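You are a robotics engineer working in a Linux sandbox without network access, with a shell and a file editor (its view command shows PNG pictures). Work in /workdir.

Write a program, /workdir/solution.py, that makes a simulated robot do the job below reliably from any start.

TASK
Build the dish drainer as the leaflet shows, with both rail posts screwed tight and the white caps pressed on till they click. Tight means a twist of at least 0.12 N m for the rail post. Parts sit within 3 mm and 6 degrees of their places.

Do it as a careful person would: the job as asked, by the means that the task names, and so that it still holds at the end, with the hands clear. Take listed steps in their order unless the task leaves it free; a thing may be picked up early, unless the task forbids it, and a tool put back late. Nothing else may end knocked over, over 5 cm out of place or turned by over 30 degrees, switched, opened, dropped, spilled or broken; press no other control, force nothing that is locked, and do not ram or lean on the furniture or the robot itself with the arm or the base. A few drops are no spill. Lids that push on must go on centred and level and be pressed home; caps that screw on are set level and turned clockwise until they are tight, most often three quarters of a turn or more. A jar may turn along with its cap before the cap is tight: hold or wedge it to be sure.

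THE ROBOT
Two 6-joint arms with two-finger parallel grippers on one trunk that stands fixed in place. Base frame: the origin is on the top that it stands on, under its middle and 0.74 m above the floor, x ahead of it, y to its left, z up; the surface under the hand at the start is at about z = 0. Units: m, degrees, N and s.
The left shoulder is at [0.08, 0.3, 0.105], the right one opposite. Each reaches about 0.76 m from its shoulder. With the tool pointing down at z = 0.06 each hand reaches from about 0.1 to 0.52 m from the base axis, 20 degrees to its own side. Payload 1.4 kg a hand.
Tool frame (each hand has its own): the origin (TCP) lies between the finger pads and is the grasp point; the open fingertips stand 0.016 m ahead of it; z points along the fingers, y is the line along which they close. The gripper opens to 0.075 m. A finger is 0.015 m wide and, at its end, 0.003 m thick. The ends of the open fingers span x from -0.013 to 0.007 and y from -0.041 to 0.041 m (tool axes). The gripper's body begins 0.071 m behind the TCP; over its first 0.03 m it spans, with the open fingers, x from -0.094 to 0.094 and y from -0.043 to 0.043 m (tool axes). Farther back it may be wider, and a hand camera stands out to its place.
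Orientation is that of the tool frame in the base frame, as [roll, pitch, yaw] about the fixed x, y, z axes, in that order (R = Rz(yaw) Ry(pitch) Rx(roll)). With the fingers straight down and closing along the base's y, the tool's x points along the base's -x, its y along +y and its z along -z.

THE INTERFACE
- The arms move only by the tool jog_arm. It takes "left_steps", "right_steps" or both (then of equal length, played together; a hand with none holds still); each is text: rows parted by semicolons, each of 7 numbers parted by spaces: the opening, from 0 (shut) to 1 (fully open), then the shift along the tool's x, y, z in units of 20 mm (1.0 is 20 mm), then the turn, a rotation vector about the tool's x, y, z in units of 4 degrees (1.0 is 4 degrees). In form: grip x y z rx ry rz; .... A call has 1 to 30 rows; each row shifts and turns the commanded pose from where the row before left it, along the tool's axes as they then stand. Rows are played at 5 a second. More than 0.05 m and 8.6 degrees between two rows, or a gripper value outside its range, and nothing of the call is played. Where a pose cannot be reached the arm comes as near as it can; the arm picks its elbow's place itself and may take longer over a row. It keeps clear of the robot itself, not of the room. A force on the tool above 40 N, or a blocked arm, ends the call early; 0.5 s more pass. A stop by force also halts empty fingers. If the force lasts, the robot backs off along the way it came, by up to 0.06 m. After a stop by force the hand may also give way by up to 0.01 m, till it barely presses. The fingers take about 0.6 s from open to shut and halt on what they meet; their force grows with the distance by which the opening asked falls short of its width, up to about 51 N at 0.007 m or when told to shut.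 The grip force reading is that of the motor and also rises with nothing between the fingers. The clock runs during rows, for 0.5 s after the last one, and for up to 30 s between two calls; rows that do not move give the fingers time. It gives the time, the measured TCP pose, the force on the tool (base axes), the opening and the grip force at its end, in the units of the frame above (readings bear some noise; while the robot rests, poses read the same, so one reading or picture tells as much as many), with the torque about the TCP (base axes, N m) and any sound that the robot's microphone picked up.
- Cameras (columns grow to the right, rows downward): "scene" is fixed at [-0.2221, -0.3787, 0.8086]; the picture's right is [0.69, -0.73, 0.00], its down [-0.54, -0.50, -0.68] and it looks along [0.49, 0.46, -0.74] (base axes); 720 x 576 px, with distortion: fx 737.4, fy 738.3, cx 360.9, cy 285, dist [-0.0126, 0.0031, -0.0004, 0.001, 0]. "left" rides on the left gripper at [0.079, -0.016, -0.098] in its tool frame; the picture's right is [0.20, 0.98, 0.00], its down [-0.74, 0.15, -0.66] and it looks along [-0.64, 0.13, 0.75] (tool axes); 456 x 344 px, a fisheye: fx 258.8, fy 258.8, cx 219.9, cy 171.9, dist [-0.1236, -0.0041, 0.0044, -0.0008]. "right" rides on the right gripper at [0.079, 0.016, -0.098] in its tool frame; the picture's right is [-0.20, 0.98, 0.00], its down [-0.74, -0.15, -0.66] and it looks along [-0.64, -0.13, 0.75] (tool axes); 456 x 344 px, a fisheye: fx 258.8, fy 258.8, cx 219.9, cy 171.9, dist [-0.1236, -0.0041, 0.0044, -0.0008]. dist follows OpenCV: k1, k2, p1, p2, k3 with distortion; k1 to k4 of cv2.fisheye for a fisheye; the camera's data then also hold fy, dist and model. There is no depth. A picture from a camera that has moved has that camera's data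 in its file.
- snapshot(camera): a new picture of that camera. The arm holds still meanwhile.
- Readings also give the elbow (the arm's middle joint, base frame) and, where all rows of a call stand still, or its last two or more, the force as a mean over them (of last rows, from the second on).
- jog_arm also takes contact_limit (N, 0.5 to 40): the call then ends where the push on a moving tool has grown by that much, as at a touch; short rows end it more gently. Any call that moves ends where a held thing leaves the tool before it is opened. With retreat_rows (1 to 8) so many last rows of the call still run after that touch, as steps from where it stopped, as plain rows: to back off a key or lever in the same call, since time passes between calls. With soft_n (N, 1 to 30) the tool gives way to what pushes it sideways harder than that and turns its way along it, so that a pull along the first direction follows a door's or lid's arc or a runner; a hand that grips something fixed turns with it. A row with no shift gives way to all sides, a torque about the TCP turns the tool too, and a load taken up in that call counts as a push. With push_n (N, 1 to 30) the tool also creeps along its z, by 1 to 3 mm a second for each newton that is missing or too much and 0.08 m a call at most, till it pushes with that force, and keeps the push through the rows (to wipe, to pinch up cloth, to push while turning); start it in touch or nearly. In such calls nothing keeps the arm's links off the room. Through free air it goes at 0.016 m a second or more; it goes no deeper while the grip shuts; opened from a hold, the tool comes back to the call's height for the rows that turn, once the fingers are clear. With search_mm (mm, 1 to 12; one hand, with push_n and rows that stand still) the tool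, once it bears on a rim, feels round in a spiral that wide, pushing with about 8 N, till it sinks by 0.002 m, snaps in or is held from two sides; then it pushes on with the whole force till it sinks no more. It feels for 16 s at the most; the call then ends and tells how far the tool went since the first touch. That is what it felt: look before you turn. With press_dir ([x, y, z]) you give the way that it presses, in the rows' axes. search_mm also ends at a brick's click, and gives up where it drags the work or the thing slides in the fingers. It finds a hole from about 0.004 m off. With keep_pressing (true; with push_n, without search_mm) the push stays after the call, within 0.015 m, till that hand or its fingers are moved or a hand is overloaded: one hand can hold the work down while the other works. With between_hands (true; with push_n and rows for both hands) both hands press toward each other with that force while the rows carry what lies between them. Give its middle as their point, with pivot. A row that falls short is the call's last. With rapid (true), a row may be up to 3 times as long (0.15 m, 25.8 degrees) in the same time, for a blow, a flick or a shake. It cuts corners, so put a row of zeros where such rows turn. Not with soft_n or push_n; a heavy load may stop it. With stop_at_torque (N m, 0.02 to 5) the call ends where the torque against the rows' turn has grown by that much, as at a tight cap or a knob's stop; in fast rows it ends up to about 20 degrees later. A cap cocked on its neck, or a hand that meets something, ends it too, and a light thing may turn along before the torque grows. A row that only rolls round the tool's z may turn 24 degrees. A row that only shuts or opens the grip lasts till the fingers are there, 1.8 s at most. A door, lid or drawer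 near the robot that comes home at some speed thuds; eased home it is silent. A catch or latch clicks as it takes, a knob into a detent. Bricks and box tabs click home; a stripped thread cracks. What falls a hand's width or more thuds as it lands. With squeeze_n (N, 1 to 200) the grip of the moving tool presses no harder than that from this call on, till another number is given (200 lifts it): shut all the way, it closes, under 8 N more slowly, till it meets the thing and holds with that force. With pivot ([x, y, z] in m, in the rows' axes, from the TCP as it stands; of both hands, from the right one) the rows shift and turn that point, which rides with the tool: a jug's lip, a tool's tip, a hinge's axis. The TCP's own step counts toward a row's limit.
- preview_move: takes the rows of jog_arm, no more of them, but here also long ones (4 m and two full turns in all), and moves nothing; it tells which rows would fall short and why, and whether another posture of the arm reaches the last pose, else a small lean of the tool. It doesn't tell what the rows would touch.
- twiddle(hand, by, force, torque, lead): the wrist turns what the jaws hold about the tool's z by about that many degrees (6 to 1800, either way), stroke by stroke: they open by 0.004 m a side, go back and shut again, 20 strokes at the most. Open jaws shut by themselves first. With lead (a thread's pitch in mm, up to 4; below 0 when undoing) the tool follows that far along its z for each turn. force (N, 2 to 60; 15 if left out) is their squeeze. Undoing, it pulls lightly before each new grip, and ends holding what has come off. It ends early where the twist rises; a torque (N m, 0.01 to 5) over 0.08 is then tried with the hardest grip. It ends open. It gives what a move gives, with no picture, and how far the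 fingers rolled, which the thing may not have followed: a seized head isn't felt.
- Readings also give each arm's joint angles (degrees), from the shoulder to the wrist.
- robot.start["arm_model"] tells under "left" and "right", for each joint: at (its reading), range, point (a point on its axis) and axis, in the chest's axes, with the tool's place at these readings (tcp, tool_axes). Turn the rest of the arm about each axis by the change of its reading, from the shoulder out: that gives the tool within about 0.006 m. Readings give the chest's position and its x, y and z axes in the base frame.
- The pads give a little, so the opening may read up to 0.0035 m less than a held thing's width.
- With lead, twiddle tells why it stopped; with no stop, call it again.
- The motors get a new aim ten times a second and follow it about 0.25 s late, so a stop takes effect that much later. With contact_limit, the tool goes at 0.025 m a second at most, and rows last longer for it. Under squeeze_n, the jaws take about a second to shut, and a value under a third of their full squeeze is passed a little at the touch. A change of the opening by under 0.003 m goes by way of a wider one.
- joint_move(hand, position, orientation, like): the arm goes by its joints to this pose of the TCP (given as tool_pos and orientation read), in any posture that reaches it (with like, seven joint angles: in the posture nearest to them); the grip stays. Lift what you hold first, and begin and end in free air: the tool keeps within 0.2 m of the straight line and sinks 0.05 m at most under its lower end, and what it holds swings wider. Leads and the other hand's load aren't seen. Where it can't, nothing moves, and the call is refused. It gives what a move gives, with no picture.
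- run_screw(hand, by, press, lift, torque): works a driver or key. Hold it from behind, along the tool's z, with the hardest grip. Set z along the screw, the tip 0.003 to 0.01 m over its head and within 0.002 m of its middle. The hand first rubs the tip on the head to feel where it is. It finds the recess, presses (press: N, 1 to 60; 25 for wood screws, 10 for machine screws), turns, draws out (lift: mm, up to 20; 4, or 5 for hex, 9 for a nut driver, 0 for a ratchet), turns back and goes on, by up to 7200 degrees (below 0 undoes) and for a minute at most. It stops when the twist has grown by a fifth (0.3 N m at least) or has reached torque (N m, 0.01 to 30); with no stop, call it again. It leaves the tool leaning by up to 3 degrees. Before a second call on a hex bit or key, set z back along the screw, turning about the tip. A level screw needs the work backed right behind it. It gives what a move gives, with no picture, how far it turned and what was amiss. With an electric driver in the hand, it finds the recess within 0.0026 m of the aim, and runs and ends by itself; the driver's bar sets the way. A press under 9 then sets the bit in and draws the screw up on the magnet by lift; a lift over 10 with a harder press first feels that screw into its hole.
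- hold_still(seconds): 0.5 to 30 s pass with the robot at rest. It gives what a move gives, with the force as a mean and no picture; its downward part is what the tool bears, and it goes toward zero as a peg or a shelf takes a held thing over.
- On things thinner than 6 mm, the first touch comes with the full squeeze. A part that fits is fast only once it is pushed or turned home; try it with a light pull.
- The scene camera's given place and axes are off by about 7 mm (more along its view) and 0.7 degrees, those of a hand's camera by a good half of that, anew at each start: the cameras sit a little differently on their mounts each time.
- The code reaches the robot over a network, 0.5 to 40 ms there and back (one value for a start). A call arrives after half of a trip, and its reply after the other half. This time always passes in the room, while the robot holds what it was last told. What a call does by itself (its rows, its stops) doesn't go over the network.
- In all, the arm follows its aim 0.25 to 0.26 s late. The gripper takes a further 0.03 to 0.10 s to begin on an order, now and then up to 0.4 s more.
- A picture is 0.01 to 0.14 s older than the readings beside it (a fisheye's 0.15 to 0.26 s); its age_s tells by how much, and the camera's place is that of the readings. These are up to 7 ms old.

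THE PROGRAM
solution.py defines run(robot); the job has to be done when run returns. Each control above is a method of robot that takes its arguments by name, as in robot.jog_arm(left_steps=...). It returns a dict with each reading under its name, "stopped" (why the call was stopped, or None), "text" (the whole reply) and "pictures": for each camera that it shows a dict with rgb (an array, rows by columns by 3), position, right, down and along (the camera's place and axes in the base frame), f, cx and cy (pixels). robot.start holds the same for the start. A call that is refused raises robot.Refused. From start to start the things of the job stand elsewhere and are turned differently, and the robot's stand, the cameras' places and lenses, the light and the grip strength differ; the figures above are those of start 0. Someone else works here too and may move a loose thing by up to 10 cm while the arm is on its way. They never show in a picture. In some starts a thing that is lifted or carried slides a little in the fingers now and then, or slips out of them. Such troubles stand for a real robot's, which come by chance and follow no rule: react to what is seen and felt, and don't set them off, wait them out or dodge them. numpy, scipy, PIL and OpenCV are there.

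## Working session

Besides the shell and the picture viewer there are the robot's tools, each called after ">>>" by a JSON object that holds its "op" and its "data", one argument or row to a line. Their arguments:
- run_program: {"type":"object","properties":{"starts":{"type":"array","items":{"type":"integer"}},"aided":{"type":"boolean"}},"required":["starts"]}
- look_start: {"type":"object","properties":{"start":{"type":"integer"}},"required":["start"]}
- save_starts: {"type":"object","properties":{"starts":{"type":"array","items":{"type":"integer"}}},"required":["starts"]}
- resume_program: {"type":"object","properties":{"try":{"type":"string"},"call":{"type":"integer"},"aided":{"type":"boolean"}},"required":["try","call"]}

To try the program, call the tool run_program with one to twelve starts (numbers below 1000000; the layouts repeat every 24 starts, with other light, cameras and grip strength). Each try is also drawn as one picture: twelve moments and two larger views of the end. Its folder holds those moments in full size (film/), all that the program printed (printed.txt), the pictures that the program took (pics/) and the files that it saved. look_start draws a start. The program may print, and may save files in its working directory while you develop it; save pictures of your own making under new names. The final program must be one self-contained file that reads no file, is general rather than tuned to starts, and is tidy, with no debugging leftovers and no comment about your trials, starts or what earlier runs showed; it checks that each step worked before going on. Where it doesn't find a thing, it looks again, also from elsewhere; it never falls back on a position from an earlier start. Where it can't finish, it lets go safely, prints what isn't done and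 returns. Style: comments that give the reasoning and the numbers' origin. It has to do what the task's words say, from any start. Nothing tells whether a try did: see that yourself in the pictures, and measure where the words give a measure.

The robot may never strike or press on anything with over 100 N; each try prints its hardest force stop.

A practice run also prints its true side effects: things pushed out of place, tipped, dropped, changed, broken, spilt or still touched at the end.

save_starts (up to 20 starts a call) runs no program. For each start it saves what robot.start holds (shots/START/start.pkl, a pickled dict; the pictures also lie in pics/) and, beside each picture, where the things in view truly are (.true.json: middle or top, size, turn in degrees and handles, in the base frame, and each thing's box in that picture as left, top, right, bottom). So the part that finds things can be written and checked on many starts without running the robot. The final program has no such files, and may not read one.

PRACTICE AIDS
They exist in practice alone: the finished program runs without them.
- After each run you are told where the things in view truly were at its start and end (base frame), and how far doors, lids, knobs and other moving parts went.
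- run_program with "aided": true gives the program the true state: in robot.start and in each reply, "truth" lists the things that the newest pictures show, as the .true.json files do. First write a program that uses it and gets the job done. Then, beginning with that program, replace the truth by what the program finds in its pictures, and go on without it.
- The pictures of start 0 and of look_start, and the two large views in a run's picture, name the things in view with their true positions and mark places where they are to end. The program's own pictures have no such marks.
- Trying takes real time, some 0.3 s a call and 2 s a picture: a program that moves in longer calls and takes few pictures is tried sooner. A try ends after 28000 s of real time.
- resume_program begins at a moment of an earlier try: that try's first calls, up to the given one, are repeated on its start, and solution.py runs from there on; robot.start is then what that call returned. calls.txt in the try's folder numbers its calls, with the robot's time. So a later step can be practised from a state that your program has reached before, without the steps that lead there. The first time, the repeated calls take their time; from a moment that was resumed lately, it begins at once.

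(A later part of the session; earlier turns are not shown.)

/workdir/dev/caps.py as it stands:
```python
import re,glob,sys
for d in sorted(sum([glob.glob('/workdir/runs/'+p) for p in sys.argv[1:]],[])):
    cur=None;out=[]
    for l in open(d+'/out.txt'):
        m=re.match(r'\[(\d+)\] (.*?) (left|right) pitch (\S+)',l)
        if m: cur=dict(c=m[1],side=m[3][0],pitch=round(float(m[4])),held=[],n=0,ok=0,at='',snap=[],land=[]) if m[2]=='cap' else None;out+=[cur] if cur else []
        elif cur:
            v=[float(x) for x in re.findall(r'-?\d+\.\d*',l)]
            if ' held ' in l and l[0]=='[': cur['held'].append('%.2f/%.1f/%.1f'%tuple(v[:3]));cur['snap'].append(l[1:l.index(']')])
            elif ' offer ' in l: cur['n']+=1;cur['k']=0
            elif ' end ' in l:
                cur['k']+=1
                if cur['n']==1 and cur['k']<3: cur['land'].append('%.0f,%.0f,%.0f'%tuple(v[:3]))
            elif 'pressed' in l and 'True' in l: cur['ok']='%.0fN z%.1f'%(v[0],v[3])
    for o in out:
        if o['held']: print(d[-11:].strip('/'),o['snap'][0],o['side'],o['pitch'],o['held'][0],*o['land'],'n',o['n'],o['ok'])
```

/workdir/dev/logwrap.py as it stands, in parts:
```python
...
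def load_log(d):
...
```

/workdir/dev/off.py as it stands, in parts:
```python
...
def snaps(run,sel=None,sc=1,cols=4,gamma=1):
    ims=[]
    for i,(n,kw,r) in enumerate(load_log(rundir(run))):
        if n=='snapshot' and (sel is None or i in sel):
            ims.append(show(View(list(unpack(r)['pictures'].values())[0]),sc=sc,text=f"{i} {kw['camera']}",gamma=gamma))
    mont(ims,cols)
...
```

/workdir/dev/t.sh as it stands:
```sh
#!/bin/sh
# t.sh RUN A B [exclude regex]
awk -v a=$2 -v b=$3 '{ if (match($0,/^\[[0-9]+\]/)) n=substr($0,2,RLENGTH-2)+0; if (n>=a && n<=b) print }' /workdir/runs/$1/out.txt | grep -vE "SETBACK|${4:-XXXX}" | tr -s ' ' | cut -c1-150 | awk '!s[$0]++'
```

```bash
cd /workdir; for s in 140 164 61 53 56 60 94 72 49 65 63 67; do echo "== $s $(grep END runs/042_start$s/out.txt | cut -c1-60)"; grep -B1 -E "^Setback|slipped|^No |Traceback" runs/042_start$s/out.txt | grep -v '^--' | paste - - | cut -c1-110; done; python3 dev/caps.py '042*' | tail -40 | cut -c1-150
```

```text
== 140 [1021] END missing ['rail post', 'cloth rail', 'cutlery cup'
[225] SETBACK	Setback: the base does not show where it was.
[280] SETBACK	Setback: the right arm was held up (stopped in row 4 (right hand): the held thing left the tool;
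The rail post has slipped out of the right hand.	[295] SETBACK
Setback: the rail post is out of reach.	[310] SETBACK
Setback: the rail post is out of reach.	[324] SETBACK
Setback: the rail post is out of reach.	[385] SETBACK
Setback: the rail post is out of reach.	[447] SETBACK
Setback: the rail post is out of reach.	[512]   darker [-2.75 -0.03]
No rail post is to be seen.	[583] SETBACK
Setback: the rail post is not between the fingers.	[608] SETBACK
Setback: the rail post is not between the fingers.	[624] SETBACK
Setback: the rail post is out of reach.	[689]   darker [-0.14 -0.53]
No rail post is to be seen.	[757]   darker [-3.03 -0.05]
No rail post is to be seen.	[819]   darker [-0.17 -0.11]
No rail post is to be seen.	[884]   darker [0. 0.]
No rail post is to be seen.	[951]   in hole rail post 0.30 [366.27  -8.82  85.5 ] [-0. -0.  1.]
No rail post is to be seen.	
== 164 [836] END missing [] 1584.40
[808] SETBACK	Setback: the cap cannot be placed as it is held.
== 61 [784] END missing [] 1516.90
[66] SETBACK	Setback: the rail post does not show where it was.
== 53 [819] END missing [] 1477.00
[769] SETBACK	Setback: the left arm was held up (out of reach).
[776] SETBACK	Setback: the left arm was held up (out of reach).
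[782] SETBACK	Setback: the left arm was held up (out of reach).
[789] SETBACK	Setback: the left arm was held up (out of reach).
[796] SETBACK	Setback: the left arm was held up (out of reach).
== 56 [741] END missing [] 1428.10
== 60 [827] END missing [] 1394.40
[104] SETBACK	Setback: the left arm was held up (stopped in row 6 (left hand): the force on the tool passed it
== 94 [957] END missing [] 1897.50
[94] SETBACK	Setback: the post is not between the fingers.
[164]   in hole rail post 0.36 [312.29 102.06  85.5 ] [-0.  0.  1.]	No rail post is to be seen.
[462] SETBACK	Setback: the left hand cannot reach there.
[862] SETBACK	Setback: the cap does not show where it was.
== 72 [783] END missing [] 1478.30
== 49 [758] END missing [] 1358.20
== 65 [786] END missing [] 1424.60
== 63 [778] END missing [] 1392.80
== 67 [764] END missing [] 1420.20
42_start164 748 l 26 0.44/0.3/0.9 -5,-0,-2 17,0,-7 n 1 6N z-1.2
42_start164 782 r 26 0.60/0.0/0.2 -6,0,-1 16,-3,-6 n 1 6N z-0.3
42_start164 812 l -14 0.69/0.2/1.0 n 0 0
42_start164 827 r 26 0.71/0.3/0.0 -5,-0,-1 18,-1,-6 n 1 6N z-0.5
042_start49 668 l 26 0.59/0.2/0.7 -5,1,-2 17,-2,-6 n 1 6N z-1.5
042_start49 700 l 42 0.47/-1.0/-0.1 -5,-1,-1 16,3,-8 n 1 6N z-0.9
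042_start49 730 r 42 0.40/1.0/0.8 -7,-1,1 13,0,-2 n 3 6N z-1.7
042_start53 708 l 26 0.52/0.0/-0.3 -5,0,-1 17,-2,-6 n 1 6N z-0.6
042_start53 741 l 26 0.42/1.0/0.3 -5,-0,-2 17,1,-7 n 1 6N z-2.0
042_start53 810 r -22 0.73/-0.0/0.3 -6,-0,0 14,1,-5 n 1 6N z-0.2
042_start56 674 l 26 0.50/0.4/0.5 -6,-1,-2 16,1,-7 n 1 6N z-1.3
042_start56 703 l 42 0.47/0.1/0.7 -6,-0,-2 17,-2,-8 n 1 6N z-1.4
042_start56 732 l -22 0.80/0.1/0.7 -6,0,-2 14,-3,-6 n 1 6N z-1.4
042_start60 737 l 26 0.55/0.6/0.1 -5,1,-1 16,-1,-7 n 1 6N z-1.6
042_start60 769 r 26 0.45/0.3/0.5 -6,0,1 17,-2,-5 n 1 6N z-0.9
042_start60 798 r 26 0.60/0.1/-0.7 -7,0,0 16,-1,-1 n 3 6N z0.1
042_start61 700 l 26 0.45/-0.3/-1.8 -5,0,-2 16,-2,-6 n 1 6N z-0.6
042_start61 732 r 10 0.55/-0.1/0.4 n 0 0
042_start61 746 l 26 0.48/0.3/-0.0 -6,-0,-1 16,-1,-6 n 1 6N z-0.9
042_start61 776 l -22 0.65/-0.2/0.6 -5,-1,-1 15,5,-7 n 1 6N z-0.6
042_start63 702 l 26 0.52/0.2/0.3 -4,-0,-2 16,-0,-7 n 1 6N z-1.7
042_start63 735 r 26 0.80/-0.0/0.6 -4,-0,-2 16,-0,-7 n 1 6N z-0.9
042_start63 770 r 26 0.73/0.0/0.1 -4,-1,-2 15,1,-8 n 1 6N z-0.5
042_start65 715 r 34 0.61/0.6/0.7 -5,0,-1 17,-1,-6 n 1 6N z-1.0
042_start65 747 r 26 0.67/0.3/0.5 -5,-0,-1 17,1,-5 n 1 6N z-0.4
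042_start65 777 r 26 0.48/0.5/1.3 -4,1,-1 17,-2,-5 n 1 6N z-1.4
042_start67 675 l 26 0.54/-0.1/-0.2 -5,-0,-2 17,2,-5 n 1 6N z-1.3
042_start67 707 r 34 0.49/-0.1/-0.1 -6,-1,-1 16,0,-3 n 3 6N z-1.1
042_start67 755 r 26 0.52/-0.3/-0.8 -5,-0,0 17,2,-5 n 1 6N z0.5
042_start72 708 l 26 0.46/-0.1/-0.2 -5,-1,-1 16,2,-6 n 1 6N z-0.8
042_start72 741 l 34 0.68/0.7/0.2 -6,1,-1 16,0,-7 n 1 6N z-1.5
042_start72 774 l 26 0.59/0.5/1.3 -6,0,-2 17,0,-7 n 1 6N z-1.6
042_start94 891 l 26 0.59/-0.7/-0.7 -5,0,-1 15,-3,-6 n 1 6N z-1.6
042_start94 919 l 26 0.52/0.1/0.2 -4,-1,-1 15,2,-6 n 1 6N z-0.5
042_start94 947 l 26 0.55/-0.1/0.0 -6,-1,-1 16,-0,-6 n 1 6N z-1.8
```

View /workdir/runs/042_start140/film.png

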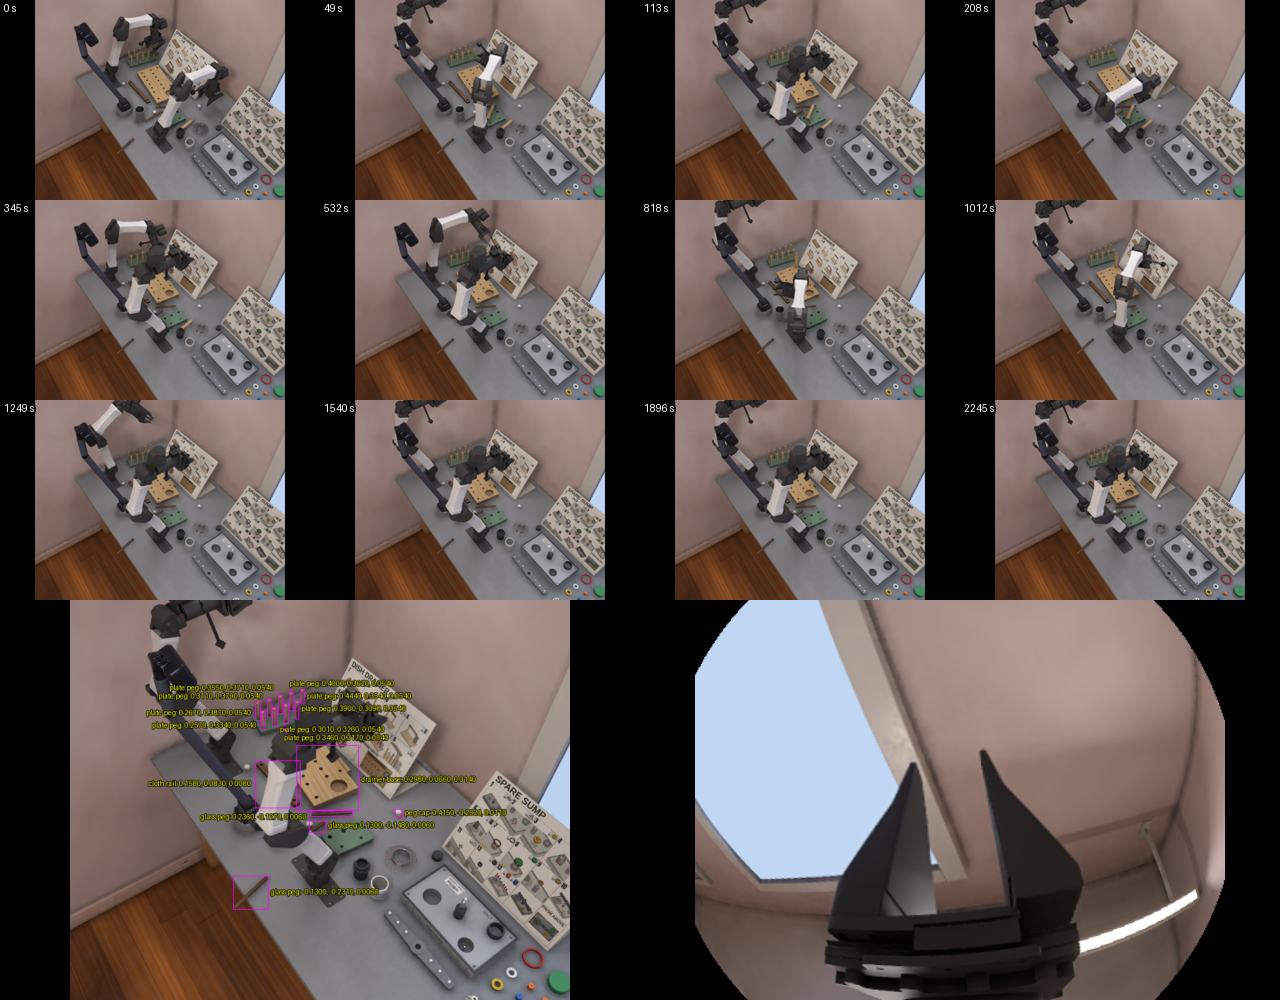

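```bash
cd /workdir; awk -F'[][]' '$2>=262 && $2<=625 || $2==""' runs/042_start140/out.txt | grep -v -E "settle|base [0-9]|fallen 0.[0-3]|darker|in hole|^Setback: the base" | cut -c1-120 | head -70
```

```text
[262]     end [ 11.27  -4.48 -10.07] [10.13  1.06] [-4.78  1.01  4.  ]
[263]     end [  7.39  -5.44 -17.05] [-1.54  1.15] [ 0.8  -0.57  5.3 ]
[264]   started [-24.04 -28.74 -27.13] [-2.  -4.4 -1.7]
[267]   wiggled rail post 7.85
[271]   held 0.68 [  4.13 -32.6    0.18] [ 0.    0.04 17.34]
[271]   offer side -1 (-6, 1.5) give [-6.24  2.48  7.91] [6.37 9.72] lever 105.61 K [ 0.56 -0.06  0.58]
[276]     end [-6.26  0.85 -1.99] [12.03  0.04] [ 0.07 -0.31  2.4 ]
[277]     end [  8.77  -0.17 -10.62] [10.61  0.71] [-3.28 -0.54  2.9 ]
[278]     end [  0.7   -1.63 -14.13] [0.   0.53] [ 0.59 -0.81  5.  ]
[280] SETBACK
Setback: the right arm was held up (stopped in row 4 (right hand): the held thing left the tool; the commanded pose is n
The rail post has slipped out of the right hand.
[281] locate rail post [351.53 -26.93  47.15]
[295]   fallen 0.51 0.78 0 0 [399.48  36.61  11.  ] [0.11 0.99 0.  ]
[295]   fallen 0.49 0.73 0.01 0 [400.45  38.47   7.47] [ 0.12  0.99 -0.01]
[295]   fallen 0.46 0.34 0.03 0 [399.5   38.58  12.22] [-0.14 -0.98  0.12]
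[295] no plan [inf, inf, inf, inf] [0.4, 0.3]
[295] SETBACK
Setback: the rail post is out of reach.
[295] locate rail post [399.48  36.61  11.  ]
[310]   fallen 0.48 0.87 0 0 [399.27  37.51  11.  ] [0.12 0.99 0.  ]
[310]   fallen 0.46 0.73 0.01 0 [399.74  39.41  10.2 ] [ 0.15  0.98 -0.09]
[310]   fallen 0.46 0.75 0.03 0 [395.17  38.72  22.02] [ 0.18  0.97 -0.17]
[310] no plan [inf, inf, inf, inf] [0.4, 0.3]
[310] SETBACK
Setback: the rail post is out of reach.
[310] locate rail post [399.27  37.51  11.  ]
[324]   fallen 0.46 0.92 0 0 [398.82  36.97  11.01] [0.11 0.99 0.  ]
[324]   fallen 0.41 0.79 0.01 0 [398.16  37.13  12.76] [ 0.13  0.99 -0.03]
[324]   fallen 0.41 0.42 0.03 0 [390.07  38.72  32.08] [-0.02  0.94  0.35]
[324] no plan [inf, inf, inf, inf] [0.4, 0.3]
[324] SETBACK
Setback: the rail post is out of reach.
[324] locate rail post [398.82  36.97  11.01]
[338]   fallen 0.46 0.83 0 0 [399.08  36.12  11.05] [0.12 0.99 0.  ]
[354]   fallen 0.48 0.85 0 0 [399.6   36.46  11.08] [0.12 0.99 0.  ]
[385]   fallen 0.49 0.86 0 0 [399.14  36.38  11.07] [0.12 0.99 0.  ]
[385] no plan [inf, inf, inf, inf] [0.4, 0.3]
[385] SETBACK
Setback: the rail post is out of reach.
[385] locate rail post [399.14  36.38  11.07]
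[398]   fallen 0.51 0.83 0 0 [399.03  35.97  10.98] [0.12 0.99 0.  ]
[398]   fallen 0.43 0.66 0.01 0 [400.95  37.1    6.51] [ 0.13  0.99 -0.03]
[398]   fallen 0.46 0.34 0.03 0 [386.91  37.74  29.91] [0.09 0.99 0.07]
[416]   fallen 0.52 0.84 0 0 [399.68  35.46  10.98] [ 0.12  0.99 -0.  ]
[416]   fallen 0.42 0.73 0.01 0 [400.2   35.84   9.57] [ 0.13  0.99 -0.02]
[416]   fallen 0.40 0.30 0.03 0 [382.24  38.8   32.61] [0.13 0.99 0.04]
[447]   fallen 0.51 0.88 0 0 [399.54  36.19  10.98] [ 0.12  0.99 -0.  ]
[447]   fallen 0.41 0.78 0.01 0 [397.52  35.17  16.06] [ 0.13  0.99 -0.04]
[447] no plan [inf, inf, inf, inf] [0.4, 0.3]
[447] SETBACK
Setback: the rail post is out of reach.
[447] locate rail post [391.77  32.79  25.15]
[462]   fallen 0.49 0.72 0 0 [400.22  37.06  10.98] [ 0.11  0.99 -0.  ]
[462]   fallen 0.43 0.61 0.01 0 [399.96  36.82  12.  ] [ 0.11  0.99 -0.01]
[480]   fallen 0.51 0.83 0 0 [399.73  36.65  11.  ] [ 0.11  0.99 -0.  ]
[480]   fallen 0.42 0.71 0.01 0 [400.48  37.09   8.32] [ 0.12  0.99 -0.  ]
[512]   fallen 0.50 0.85 0 0 [399.58  36.63  10.94] [ 0.12  0.99 -0.  ]
[512]   fallen 0.41 0.74 0.01 0 [400.28  37.04   8.22] [ 0.12  0.99 -0.01]
[512]   fallen 0.42 0.25 0.03 0 [-133.65   63.83   33.98] [-0.01  1.   -0.03]
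No rail post is to be seen.
[512] locate rail post [366.27  -8.82  85.5 ]
[525]   fallen 0.51 0.83 0 0 [399.7   36.64  11.03] [ 0.11  0.99 -0.  ]
[525]   fallen 0.46 0.73 0.01 0 [400.42  37.94   9.89] [ 0.13  0.99 -0.03]
[525]   fallen 0.52 0.34 0.03 0 [376.5   52.21  42.18] [-0.12 -0.99  0.01]
[543]   fallen 0.51 0.88 0 0 [399.55  36.16  10.97] [ 0.12  0.99 -0.  ]
[543]   fallen 0.45 0.68 0.01 0 [395.71  33.93  19.74] [ 0.15  0.99 -0.07]
[543]   fallen 0.46 0.47 0.03 0 [389.54  26.72  32.39] [ 0.17  0.98 -0.08]
[576]   fallen 0.49 0.89 0 0 [399.34  36.15  10.9 ] [ 0.12  0.99 -0.  ]
[576]   fallen 0.41 0.66 0.01 0 [400.1   40.09   9.91] [ 0.16  0.98 -0.09]
```

```bash
cd /workdir; python3 - <<'E'
exec(open('/workdir/dev/off.py').read())
L=load_log('/workdir/runs/042_start140')
s=[i for i,e in enumerate(L) if e[0]=='snapshot' and i>280]
print(s[:30])
snaps('042_start140',s[:4]+[i for i in s if 575<i<590][:2])
E
```

```text
[284, 287, 291, 295, 299, 302, 306, 310, 313, 316, 320, 324, 328, 331, 335, 338, 341, 344, 347, 350, 354, 357, 360, 363, 367, 370, 373, 376, 379, 382]
```

View /workdir/v/m.png

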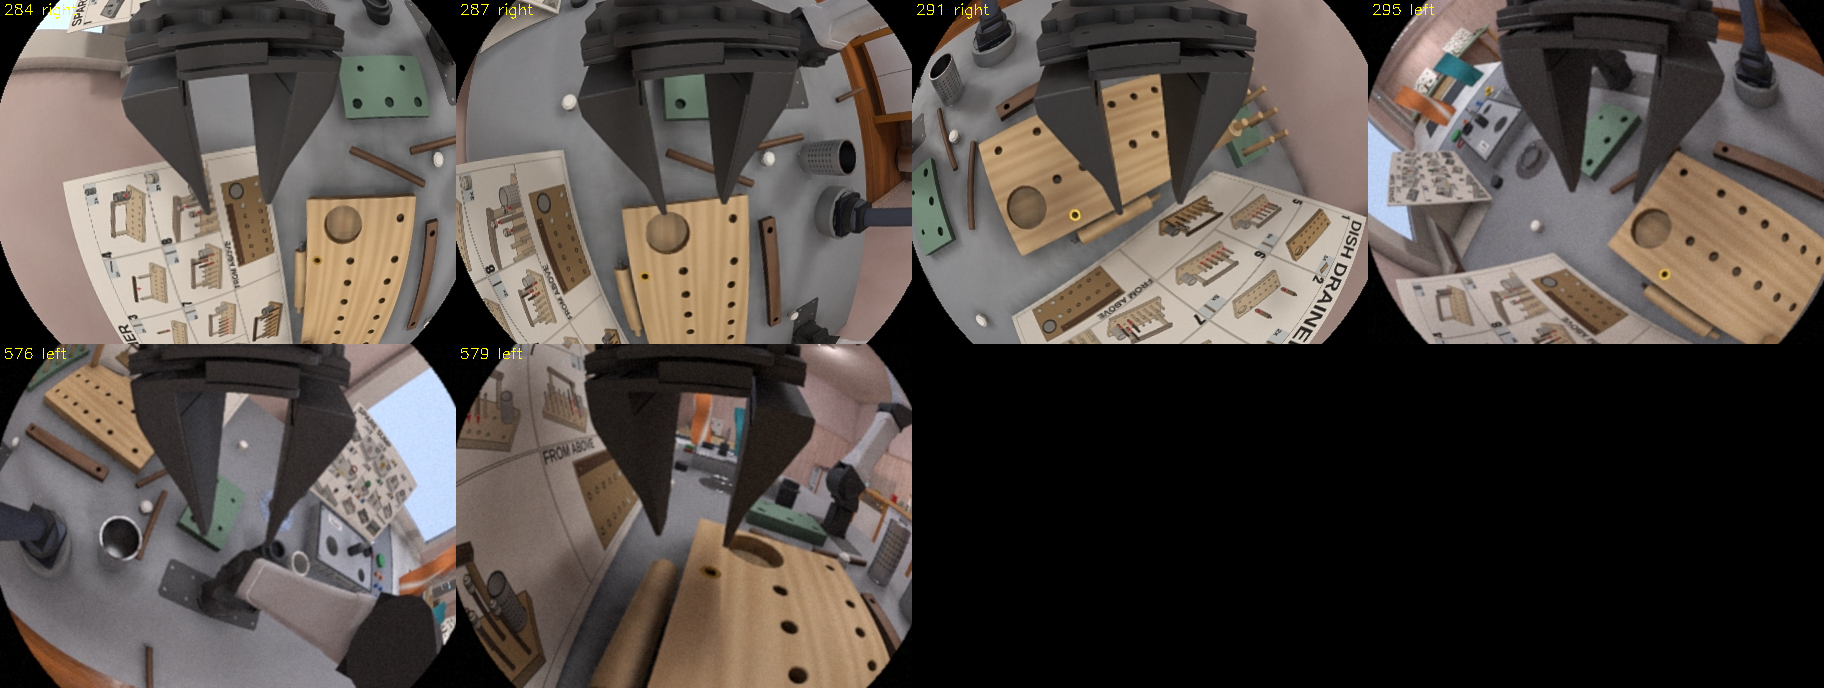

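```bash
cd /workdir; dev/t.sh 042_start140 195 264 | grep -v -E "settle|fallen|darker|in hole" | cut -c1-130; python3 - <<'E'
exec(open('/workdir/dev/off.py').read())
L=load_log('/workdir/runs/042_start140')
s=[i for i,e in enumerate(L) if e[0]=='snapshot' and 205<i<280]
print(s)
snaps('042_start140',s[-8:][:1]+[225]+s[-3:])
E
```

```text
[195] turned 0.41 0.06 [-4.2 -3.2 -0.1] [ 2.32 -3.01 -0.61] None
[198] base 42 42 [-0.09 -0.2 ] 0.25
[198] seated 0.80 [-0.86 0.37 0.44] [ 0.01 -0.4 ]
[210] base 232 235 [-1.42 0.45] -0.22
[210] base 215 216 [0.47 0.57] 0.06
[210] base 107 107 [-0.49 -0.22] 0.00
[210] sight holder of the plate pegs 0.93 [356.77 344.03 11. ] [-0.96 0.02] [ 0. -0.]
[210] sight holder of the posts 0.93 [ 220.55 -240.52 11.01] [ 5.52 -8.31] [0.01 0.01]
[210] sight cloth rail 0.97 [162.34 83.21 8.09] [ 0.55 -0.61] [0.01 0.05]
[210] sight cutlery cup 0.88 [ 52.38 -110.56 50.04] [0.99 0.38] [-0.02 -0.02]
[210] sight cap 0.95 [ 151.07 -126.13 9.04] [ 0.24 -0.28] [0. 0.]
[210] sight cap 0.91 [112.18 203.82 8.87] [-0.43 -0.45] [0.02 0.06]
[210] sight cap 0.86 [ 418.44 -253.54 8.87] [ 1.16 -0.35] [-0. 0.]
[210] sight rail post 0.64 [ 244.35 -320.85 10.95] [ 0.72 -2.16] [56.91 6.63]
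[210] sight glass peg 0.93 [ 132.69 -147.21 5.93] [-0.68 -0.09] [57.24 2.53]
[210] sight glass peg 0.98 [ 239.49 -127.4 5.91] [ 1.56 -0.45] [ 49.58 -28.71]
[210] sight glass peg nan [-128.52 -227.91 6. ] [0. 0.] [55.62 13.76]
[210] rail post right pitch 66.00 cost 38.58 [ 244.35 -320.85 10.95] to [364.81 -7.17 85.5 ] t 489.20
[213] sight rail post 0.83 [ 245.14 -324.61 12.03] [ 0.83 -4.06] [56.88 6.93]
[218] at [-4.29 8.46 5.25] tips 12.93 [ 3.1 -0.9 9.2]
[220] gripped 19.60 53.60
[221] drawn aside [-21.25] [-11.58]
[225] base unseen 55 164
Setback: the base does not show where it was.
[225] locate base [303.38 65.03 14. ]
[240] base 231 234 [-0.05 -0.27] -0.06
[240] base 192 192 [-0.01 -0.05] -0.02
[240] base 202 202 [-0.05 0.16] 0.04
[240] base 223 223 [0.33 0.01] -0.05
[240] rail post right pitch 65.79 cost 4.66 [ 257.87 -298.65 544.2 ] to [364.92 -7.42 85.5 ] t 526.00
[244] base 54 82 [-0. 0.22] 0.03
[244] held 0.54 [-6.57 27.21 0.1 ] [ 0. 0.02 -14.37]
[244] offer side -1 (-5, 0) give [-4.55 3.45 9.46] [ 3.05 11.92] lever 105.16 K [ 0.66 -0.09 0.46]
[249] end [-5.94 1.18 -1.07] [12.28 -0.16] [0.35 0.85 2.6 ]
[250] end [ 7.6 -4.78 -6.99] [11.1 0.81] [-3.95 2.69 4.9 ]
[251] end [ 1.89 -5.96 -13.15] [-0.47 1.07] [ 1.67 -1.55 7.6 ]
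[252] started [ 3.78 -12.01 -1. ] [ 0.5 -4.5 3.2]
[255] wiggled rail post 16.95
[259] base 100 108 [ 1.31 -1.22] -0.17
[259] held 0.65 [-2.2 -5.51 -0.04] [ 0. -0.06 2.52]
[259] offer side -1 (-8, 0) give [-7.03 2.44 9.24] [ 6.82 10.8 ] lever 107.05 K [ 0.53 -0.05 0.53]
[261] end [-8.81 0.94 0.12] [12.12 -0.1 ] [-0.17 -0.1 2.1 ]
[262] end [ 11.27 -4.48 -10.07] [10.13 1.06] [-4.78 1.01 4. ]
[263] end [ 7.39 -5.44 -17.05] [-1.54 1.15] [ 0.8 -0.57 5.3 ]
[264] started [-24.04 -28.74 -27.13] [-2. -4.4 -1.7]
[206, 210, 213, 225, 230, 233, 236, 240, 244, 259, 271]
```

View /workdir/v/m.png

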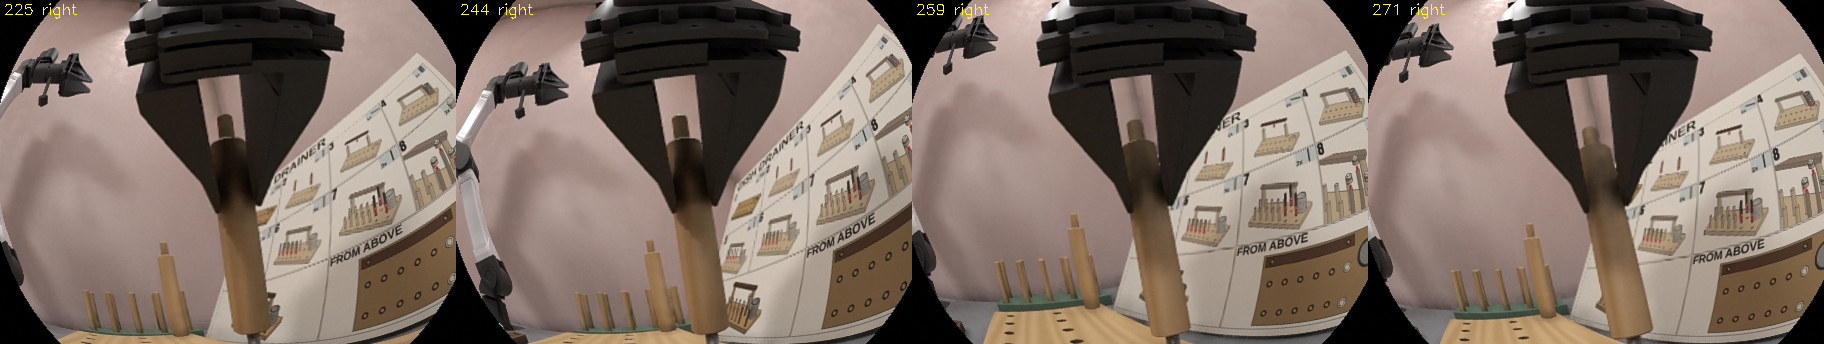

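```bash
cd /workdir; cat > dev/lp.py <<'E'
import glob,re,sys
for f in sorted(glob.glob('/workdir/runs/0[3-9]*_start*/out.txt')):
    L=open(f).read().split('\n')
    for i,l in enumerate(L):
        m=re.match(r'\[(\d+)\] (%s) (left|right) pitch (\S+) cost (\S+) (\[.*?\]) to (\[.*?\])'%sys.argv[1],l)
        if m and abs(float(m[4]))>55:
            blk=[]
            for x in L[i+1:i+90]:
                if ' pitch ' in x: break
                blk.append(x)
            g=lambda k:[x.split(k)[1].split() for x in blk if k in x]
            R=lambda s:[round(float(v)) for v in s.strip('[]').split()]
            at=[R(x.split(' at ')[1].split(']')[0]) for x in blk if '  at ' in x]
            print(f.split('/')[3],m[1],m[2][:5],m[3][0],m[4][:-3],m[5],R(m[6])[2],'->',R(m[7]),at,'offers',[x[0] for x in g('offer side')],'final' if g('wiggled') else '', [x[9:40] for x in blk if 'Setback' in x][:1])
E
python3 dev/lp.py 'rail post' | cut -c1-150
```

```text
030_start19 183 rail  r 58 2.68 80 -> [412, 56, 86] [[0, 0, 0]] offers ['-1'] final []
030_start20 208 rail  r 66 18.77 11 -> [363, -10, 86] [[-1, 3, 6]] offers ['-1'] final []
030_start46 69 rail  r 58 3.24 79 -> [313, 100, 86] [] offers []  ['the rail post does not show whe']
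030_start46 88 rail  r 58 3.37 80 -> [313, 100, 86] [[1, -1, 0]] offers ['-1'] final []
031_start10 248 rail  r 74 16.32 11 -> [313, 183, 86] [[-1, 0, 4]] offers ['-1']  []
031_start11 349 rail  r 58 5.48 11 -> [306, 44, 86] [[-1, 1, 2]] offers []  ['the rail post is not between th']
031_start11 494 rail  r 58 5.33 11 -> [306, 44, 86] [[1, -1, -1]] offers []  ['the rail post is not between th']
031_start14 273 rail  l 58 8.81 39 -> [363, 58, 86] [[2, 0, -2]] offers ['-1']  []
031_start17 226 rail  r -78 16.11 11 -> [282, -175, 11] [[1, 1, 2]] offers []  []
031_start17 244 rail  r 58 4.33 11 -> [428, 21, 86] [[-2, 2, 2]] offers ['-1'] final []
031_start2 193 rail  r 58 3.83 79 -> [416, 49, 86] [[0, 0, 0]] offers []  ['dropped.']
031_start2 283 rail  r 90 16.29 11 -> [148, 140, 11] [[0, 0, 0]] offers []  []
031_start2 303 rail  l 58 5.86 11 -> [293, 91, 86] [] offers []  []
031_start2 310 rail  l 58 5.86 11 -> [293, 91, 86] [[-1, 1, 2]] offers ['-1']  []
031_start23 202 rail  l 74 10.68 11 -> [343, 21, 86] [[1, 0, 3]] offers ['-1']  []
031_start4 278 rail  r -86 22.90 11 -> [198, 192, 11] [[1, 1, 4]] offers []  []
031_start4 297 rail  l 58 5.22 11 -> [308, 44, 86] [] offers []  []
031_start4 306 rail  l 58 6.34 12 -> [308, 44, 86] [[-1, 0, 2]] offers ['-1']  []
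031_start4 333 rail  r 58 3.02 86 -> [429, -8, 86] [[2, 1, 1]] offers ['-1'] final []
031_start9 70 rail  r 58 4.13 80 -> [304, 90, 86] [[0, -1, 0]] offers ['-1']  []
031_start9 794 rail  l 58 5.40 39 -> [300, 87, 86] [[-1, 0, 3]] offers []  ['the rail post is not between th']
032_start26 206 rail  r 58 3.79 80 -> [414, 46, 86] [[0, 0, 0]] offers ['-1'] final []
032_start33 74 rail  r 58 3.86 80 -> [302, 90, 86] [[1, 1, 0]] offers ['-1']  []
032_start68 205 rail  r 58 6.96 11 -> [363, -11, 86] [[-1, 1, 3]] offers ['-1'] final []
033_start116 173 rail  r 66 11.45 11 -> [246, 47, 86] [[-2, 1, 4]] offers ['1']  []
033_start32 180 rail  r 58 3.75 80 -> [408, 109, 86] [[1, -1, 1]] offers ['-1'] final []
033_start43 205 rail  r 58 3.92 79 -> [414, 52, 86] [[0, 0, -1]] offers ['-1'] final []
033_start47 74 rail  r 58 3.47 79 -> [290, 182, 86] [[-2, 0, -1]] offers ['-1'] final []
033_start92 102 rail  l 58 6.23 33 -> [248, 44, 86] [[0, -1, 0]] offers ['-1']  []
033_start92 236 rail  r 74 37.98 11 -> [248, 46, 86] [[-3, 8, 5]] offers ['-1']  []
038_start116 83 rail  r 66 24.99 11 -> [248, 46, 86] [[-3, 6, 6]] offers ['-1']  []
038_start44 115 rail  r 74 34.46 11 -> [248, 45, 86] [[-1, 5, 5]] offers ['1']  []
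038_start68 112 rail  r 58 7.45 11 -> [365, -13, 86] [[-2, 1, 6]] offers ['-1']  []
038_start92 137 rail  r 74 26.34 11 -> [248, 45, 86] [[0, 4, 7]] offers ['-1']  []
039_start116 77 rail  r 66 24.02 11 -> [365, -11, 86] [[-3, 7, 5]] offers ['-1']  []
039_start20 132 rail  r 66 24.21 11 -> [365, -12, 86] [[-4, 7, 7]] offers ['-1']  []
039_start44 114 rail  r 74 34.27 11 -> [248, 46, 86] [[-1, 5, 5]] offers ['1']  []
039_start68 189 rail  r 66 27.57 11 -> [366, -12, 86] [[-1, 2, 5]] offers ['-1']  []
039_start92 136 rail  r 74 30.80 11 -> [249, 44, 86] [[-1, 3, 7]] offers ['-1']  []
042_start140 210 rail  r 66 38.58 11 -> [365, -7, 86] [[-4, 8, 5]] offers []  ['the base does not show where it']
042_start140 240 rail  r 65 4.66 544 -> [365, -7, 86] [] offers ['-1', '-1', '-1'] final ['the right arm was held up (stop']
042_start140 576 rail  l -62 27.63 28 -> [261, 164, 86] [[3, 2, 5]] offers []  ['the rail post is not between th']
042_start140 598 rail  l -70 37.94 28 -> [190, 275, 11] [[1, 3, 5]] offers []  ['the rail post is not between th']
042_start164 201 rail  r 66 20.66 11 -> [365, -8, 86] [[-3, 3, 5]] offers ['-1'] final []
042_start56 162 rail  r 58 3.61 80 -> [407, 108, 86] [[1, 0, -1]] offers ['-1'] final []
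042_start67 178 rail  r 58 3.55 80 -> [412, 51, 86] [[1, 0, 0]] offers ['-1'] final []
042_start94 67 rail  r 58 3.33 79 -> [313, 101, 86] [[0, -1, 0]] offers ['-1'] final ['the post is not between the fin']
042_start94 164 rail  r 58 3.30 80 -> [312, 102, 86] [[1, 0, 0]] offers ['-1', '-1'] final []
```

```bash
cd /workdir; dev/t.sh 042_start94 67 200 | grep -v -E "settle|fallen 0.[0-3]|darker|\] base" | cut -c1-130 | head -50; echo; dev/t.sh 042_start94 445 470 | grep -v -E "settle|\] base" | cut -c1-130|tail -14; echo; dev/t.sh 042_start60 80 112 | grep -v -E "settle|\] base" | cut -c1-200; python3 - <<'E'
exec(open('/workdir/dev/off.py').read())
L=load_log('/workdir/runs/042_start94')
s=[i for i,e in enumerate(L) if e[0]=='snapshot' and 72<i<112]
print(s)
snaps('042_start94',s[:4])
E
```

```text
[67] leaflet [0.5 0.05 0. ] 0.64 0.91
[67] guess holder of the plate pegs 0.41 0.71 [280.78 342.49 10.95] [-0. -0. 1.]
[67] holder [280.78 342.57] 17.94 [0.7 0.84 0.76 0.9 0.73 0.79 0.82 0.86 0.88 0.82]
[67] holder [280.78 342.57] -162.06 [0.82 0.88 0.86 0.82 0.79 0.73 0.9 0.76 0.84 0.7 ]
[67] guess holder of the posts 0.53 0.79 [ 369.03 -219.72 10.92] [-0. 0. 1.]
[67] holder [ 369.06 -219.71] 168.85 [0.41 0.11 0.4 0.35 0.2 ]
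[67] holder [ 369.06 -219.67] -11.15 [0.8 0.79 0.96 0.86 0.9 ]
[67] guess cloth rail 0.79 0.94 [244.13 105.11 7.78] [-0. 0. 1.]
[67] guess cutlery cup 0.62 0.89 [ 151.23 -110.1 49.98] [-0. 0. 1.]
[67] guess cap 0.34 0.90 [134.53 123.07 9.01] [-0. 0. 1.]
[67] guess cap 0.31 0.95 [161.24 173.89 8.78] [ 0. -0. 1.]
[67] guess cap 0.28 0.91 [115.8 -39.91 9. ] [-0. 0. 1.]
[67] rail post right pitch 58.00 cost 3.33 [ 329.88 -237.4 79.38] to [313.07 100.78 85.5 ] t 131.40
[70] sight holder of the posts nan [ 369.06 -219.67 11. ] [0. 0.] [0. 0.]
[70] sight rail post 0.49 [ 330.32 -236.24 80.84] [0.37 0.76] [0.07 0.43]
[72] at [ 0.5 -0.67 0.38] tips 54.66 [0. 0.8 1.8]
[73] gripped 20.90 55.20
[77] held 0.68 [ 3.09 0.59 -0.02] [-0. 0.02 -0.38]
[77] offer side -1 (-5, 0) give [-5.54 2.22 8.56] [4.74 8.78] lever 63.15 K [ 0.6 -0.07 0.52]
[81] end [-6.6 1.15 2.24] [12.53 -0.59] [0.53 0.34 2.3 ]
[82] end [ 6.7 3.36 -4.76] [11.03 -0.94] [-6.13 2.98 1.6 ]
[83] end [ 5.86 0.8 -6.6 ] [-0.57 0.28] [ 6.16 -0.7 10.5 ]
[84] started [-1.46 -2.06 7.08] [-3.6 -5.7 7.2]
[87] wiggled rail post 4.57
[88] stroke left 19 26.00
[93] seated 0.18 [-0.21 0.36 0.49] [ 0.07 -0.11]
Setback: the post is not between the fingers.
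[95] locate rail post [312.91 100.66 85.5 ]
[111] sight rail post 0.34 [313.36 101.32 85.5 ] [-0.03 -0.05] [ 0. -0.03]
[111] in hole rail post 0.34 [313.39 101.4 85.5 ] [ 0. -0. 1.]
[130] sight rail post 0.36 [312.23 101.37 85.51] [-0.95 -0.15] [-0.18 -0.04]
[130] in hole rail post 0.36 [313.36 101.56 85.5 ] [-0. -0. 1.]
[164] sight rail post 0.36 [311.16 102.41 85.52] [-0.98 0.16] [-0.16 0.2 ]
[164] in hole rail post 0.36 [312.29 102.06 85.5 ] [-0. 0. 1.]
No rail post is to be seen.
[164] rail post right pitch 58.00 cost 3.30 [ 398.56 -250.97 79.5 ] to [312.29 102.06 85.5 ] t 354.10
[167] sight holder of the posts nan [ 369.06 -219.67 11. ] [0. 0.] [0. 0.]
[167] sight rail post 0.88 [ 399.86 -248.14 81.47] [0.9 2.35] [0.39 0.48]
[172] at [ 1.36 -0.3 0.21] tips 55.32 [-0.4 0.4 2.5]
[173] gripped 20.70 54.80
[177] held 0.45 [ 2.17 0.95 -0.03] [ 0. 0.03 -0.58]
[177] offer side -1 (-5, 0) give [-5.54 2.37 9.06] [4.55 8.83] lever 64.38 K [ 0.6 -0.09 0.5 ]
[182] end [-12.64 4.76 10.8 ] [14.34 -1.2 ] [-1.21 -0.09 3.1 ]
[183] end [ 9.73 -5.51 -0.2 ] [10.37 0.84] [-4.12 1.66 3.6 ]
[184] end [ 5.92 -5.09 -0.34] [-0.8 1.12] [ 4.7 -0.28 9. ]
[185] started [ 1.56 5.13 12.99] [-2.7 -4.9 7.7]
[189] held 0.82 [-0.56 -0.48 0.08] [ 0. 0.06 -0.15]
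[189] offer side -1 (-8, 0) give [-5.63 2.27 8.6 ] [4.88 8.87] lever 64.94 K [ 0.59 -0.08 0.52]
[192] end [-9.78 0.81 0.98] [12.38 -0.32] [-0.61 -0.87 3.1 ]
[193] end [ 1.91 1.93 -4.65] [11.96 -0.7 ] [-8.22 2.8 1.2 ]

[452] sight cap 0.97 [159.4 176.75 8.78] [0.32 0.3 ] [ 0. -0.01]
[452] sight cap 0.97 [115.44 -39.74 8.96] [ 0.2 -0.42] [-0. 0.]
[452] cutlery cup left pitch 10.00 cost 2.78 [ 151.7 -109.74 49.94] to [350.81 155.89 60. ] t 992.30
[455] sight cutlery cup 0.79 [ 154.11 -109.57 48.9 ] [2.37 0.37] [ 0.04 -0.18]
[457] at [-0.79 0.12 -0.98] tips 75.76 [ 1.1 -6.7 1.6]
[458] gripped 55.20 55.40
[462] held 0.76 [15.97 48.37 0.1 ] [ 0. 0.01 -35.65]
[462] offer side 1 (-5, 0) give [ 1.41 -1.11 2.39] [10.22 9.33] lever 83.88 K [-0.06 0.04 0.47]
Setback: the left hand cannot reach there.
[462] cutlery cup left pitch -25.79 cost 0.59 [370.11 161.25 97.82] to [350.53 155.31 60. ] t 1013.80
[466] held 0.78 [ 16.9 -47.13 0.02] [-0. 0.02 34.34]
[466] offer side 1 (-5, 0) give [-3.41 -1.14 5.19] [4.55 8.59] lever 82.16 K [0.34 0.09 0.44]
[469] end [-4.67 0.51 -1.23] [ 5.94 -0.08] [ 0.46 -0.87 0.4 ]
[470] end [ 6.62 -0.36 -7.28] [4.98 0.03] [-3.91 -1.46 1.8 ]

[80] end [ 2.33 -0.29 -4.41] [11.49 -0.03] [-5.81 -0.84 1.5 ]
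[81] end [ 2.15 0.92 -13.13] [-0.36 -0.29] [ 1.29 -0.52 3.9 ]
[82] pressed 6.00 [ 0.03 -1.85 0.74] [-0.31 -0.18] [2.4 3.4 4. ] False
[83] rail post left pitch 26.00 cost 2.33 [295.53 55.88 85.5 ] to [424.57 211.85 85.5 ] t 100.70
[88] sight rail post 0.89 [292.52 52.64 84.65] [-1.86 -2.75] [-0.14 0.26]
[90] at [ 0.18 -0.07 0.59] tips 84.92 [ 2.3 -3.4 2.2]
[91] gripped 20.70 58.10
[96] held 0.67 [ 2.07 -2.6 0.51] [-0. 0.29 1.53]
[96] offer side -1 (-5, 0) give [-5.47 1.49 4.86] [10.73 9.98] lever 93.59 K [ 0.25 -0.04 0.49]
[101] end [-5.83 0.51 -0.83] [11.97 -0. ] [-0.8 0.06 1.8 ]
[102] end [ 3.76 0.04 -4.53] [11.8 0.14] [-5.11 1.38 0.8 ]
Setback: the left arm was held up (stopped in row 6 (left hand): the force on the tool passed its limit at 40 N (the readings are from after the stop)
[104] rail post left pitch 27.58 cost 0.67 [409.82 211.09 93.32] to [423.06 213.18 85.5 ] t 209.20
[109] held 0.86 [ 3.77 21.62 0.1 ] [ 0. 0.02 -13.15]
[109] offer side 1 (-5, 0) give [ 2.18 -0.66 2.8 ] [12.72 9.65] lever 92.28 K [-0.07 0.02 0.42]
[77, 93, 100, 104, 107, 111]
```

View /workdir/v/m.png

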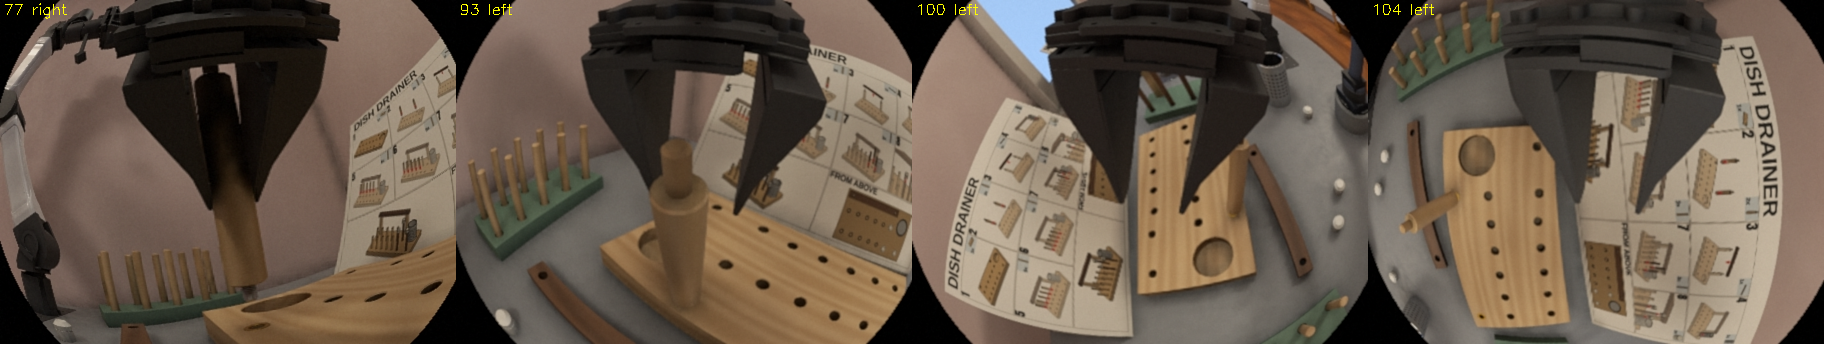

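```bash
cd /workdir; grep -h started runs/0{32,33,42}_start*/out.txt | tr -d '[]' | awk '{printf "%.0f\n",$5}' | sort -n | uniq -c | tr '\n' ' '; echo; for f in runs/0{30,32,33,42}_start*/out.txt; do grep -A9 "cutlery cup .* pitch" $f | grep " held 0" | tr -d '[]' | awk '{printf "%s/%.0f ",$3,$9}'; done; echo; cat dev/rep.py; ls runs/042_start94/state*; cat dev/hs.py | head -40
```

```text
      1 -27       1 -1       2 1       1 2       5 3      20 4      35 5       4 6       1 7       2 8       1 13 
0.64/-1 0.75/0 0.77/-1 0.66/1 0.73/-0 0.79/-0 0.70/-0 0.76/-0 0.70/1 0.67/-1 0.81/-0 0.70/-0 0.67/-1 0.71/-0 0.79/1 0.70/0 0.67/0 0.80/-0 0.75/-0 0.70/0 0.67/0 0.78/-1 0.78/34 0.87/7 0.55/1 0.79/-0 0.59/-0 0.78/-0 0.86/-0 0.73/0 0.80/-0 0.62/0 0.69/0 0.71/0 0.80/-1 0.72/2 0.73/-0 0.75/-0 0.77/-0 0.75/2 0.80/-0 0.76/-0 0.51/0 0.75/-1 0.71/-0 0.65/1 0.76/-1 0.67/1 0.76/-36 0.78/34 
# python3 dev/rep.py RUN... : replays with the run's own solution.py; dumps the believed world before every call to /tmp/rep/RUN.pkl  (entry i = belief after digesting call i)
import sys,os,io,contextlib
os.makedirs('/tmp/rep',exist_ok=True)
for run_ in sys.argv[1:]:
    run_=os.path.basename(run_.rstrip('/'))
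    g={'__name__':'x'};exec(open(f'/workdir/runs/{run_}/solution.py').read(),g);np=g['np']
    log=g['load_log']('/workdir/runs/'+run_);B={};L=g['Logged'];add=L.add;cur={};F=g['Fitter'];pl=F.place
    names={id(v):k for k,v in g.items() if isinstance(v,g['Kind'])}
    def place(s,arm,site,*a): cur['site']=site;return pl(s,arm,site,*a)
    F.place=place
    def add2(s,e):
        j=g['G'].get('j')
        if j and j.survey.base:
            w=j.world
            B[len(s.log)-1]=dict(things=[(names.get(id(t.kind)) or [x.__dict__ for x in t.kind.solids],t.pose,t.fitted,w.things.index(t.parent) if t.parent in w.things else getattr(t.parent,'side',None)) for t in w.things],unseen=[t.pose[1,3]-0.5 for t in w.unseen],
                arms=[dict(q=a.q,error=a.error.copy(),mount=a.mount,width=a.width,opening=a.opening,aim=a.aim,strain=a.strain) for a in w.arms],site=cur['site'].pose if cur else None,grey=[j.eyes.grey.get(a) for a in w.arms],cal=(j.eyes.calibration.state.copy(),j.eyes.calibration.doubt.astype('f8')) if log[len(s.log)-1][0]=='snapshot' else None)
        add(s,e)
    L.add=add2
    with contextlib.redirect_stdout(io.StringIO()):
        try: g['main'](L(None,log))
        except g['End']: pass
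        except AssertionError as e: print('diverged',e,file=sys.stderr)
    g['pickle'].dump(B,open(f'/tmp/rep/{run_}.pkl','wb'));print(run_,len(B),len(log))
runs/042_start94/state_264.pkl
runs/042_start94/state_409.pkl
runs/042_start94/state_441.pkl
runs/042_start94/state_476.pkl
runs/042_start94/state_515.pkl
runs/042_start94/state_543.pkl
runs/042_start94/state_581.pkl
runs/042_start94/state_605.pkl
runs/042_start94/state_627.pkl
runs/042_start94/state_652.pkl
runs/042_start94/state_67.pkl
runs/042_start94/state_679.pkl
runs/042_start94/state_705.pkl
runs/042_start94/state_732.pkl
runs/042_start94/state_758.pkl
runs/042_start94/state_797.pkl
runs/042_start94/state_820.pkl
runs/042_start94/state_847.pkl
runs/042_start94/state_897.pkl
runs/042_start94/state_926.pkl
exec(open('/workdir/dev/off.py').read());exec(open('/workdir/dev/mock.py').read())
KINDS={k.name:k for k in (POST,RAIL,CUP,PLATE_PEG,GLASS_PEG,CAP)};D=pickle.load(open('/tmp/held.pkl','rb'));W=World(Mock(0))
DEPTH={POST:.013,RAIL:.02,CUP:.018,PLATE_PEG:.018,GLASS_PEG:.018}
def err(d,local):
    k=KINDS[d['kind']];e=apply(local,k.low*EZ);rim=apply(d['site'],(k.low+DEPTH[k])*EZ)
    land=(apply(d['land'],e)-rim)[2]-k.half[1]*np.sin(LEANS[k][1])*(k is not RAIL)*(.4 if k is POST else 1)
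    if 'home' not in d: return np.array([land,np.nan,np.nan])*1000
    g=apply(d['home'],e)-apply(d['site'],k.low*EZ);y=d['home'][:3,1];return np.array([land,g@unit(np.cross(y,EZ)),g@y])*1000
def pitch(d): h=inverse(d['local']);return np.arctan2(h[0,2],-h[2,2])/DEG
def report(name,L):
    E=np.array([err(d,l) for d,l in zip(D,L)]);P=np.array([pitch(d) for d in D]);K=np.array([d['kind'] for d in D]);peg=np.char.find(K,'peg')>=0;print(name)
    for t,m in (('peg<15',peg&(P<15)),('peg15-38',peg&(P>=15)&(P<38)),('peg>38',peg&(P>=38)),('post',K=='rail post'),('cup',K=='cutlery cup'),('rail',K=='cloth rail')):
        print('  %-9s'%t,m.sum(),'mean',np.nanmean(E[m],0),'sd',np.nanstd(E[m],0),'max',np.nanmax(np.abs(E[m]-np.nanmedian(E[m],0)),0))
    return E
def setup(d):
    arm=W.arms[d['arm']['side']=='right'];arm.__dict__.update(d['arm']);arm.held=Thing(KINDS[d['kind']],arm.pose@d['local'],arm)
    v=arm.view(dict(d['pic'],rgb=cv2.imdecode(d['pic']['rgb'],1)[...,::-1]),arm.width);C=arm.pose@inverse(d['tool'])
    for h in d['holes']: cv2.polylines(v.open,[np.round(v.project(apply(C,h))).astype(np.int32)],True,0,2)
    return arm,v
if __name__=='__main__' and len(sys.argv)>1:
    report('grasp',[d['local'] for d in D]);report('fit',[d['fit'] for d in D])
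```

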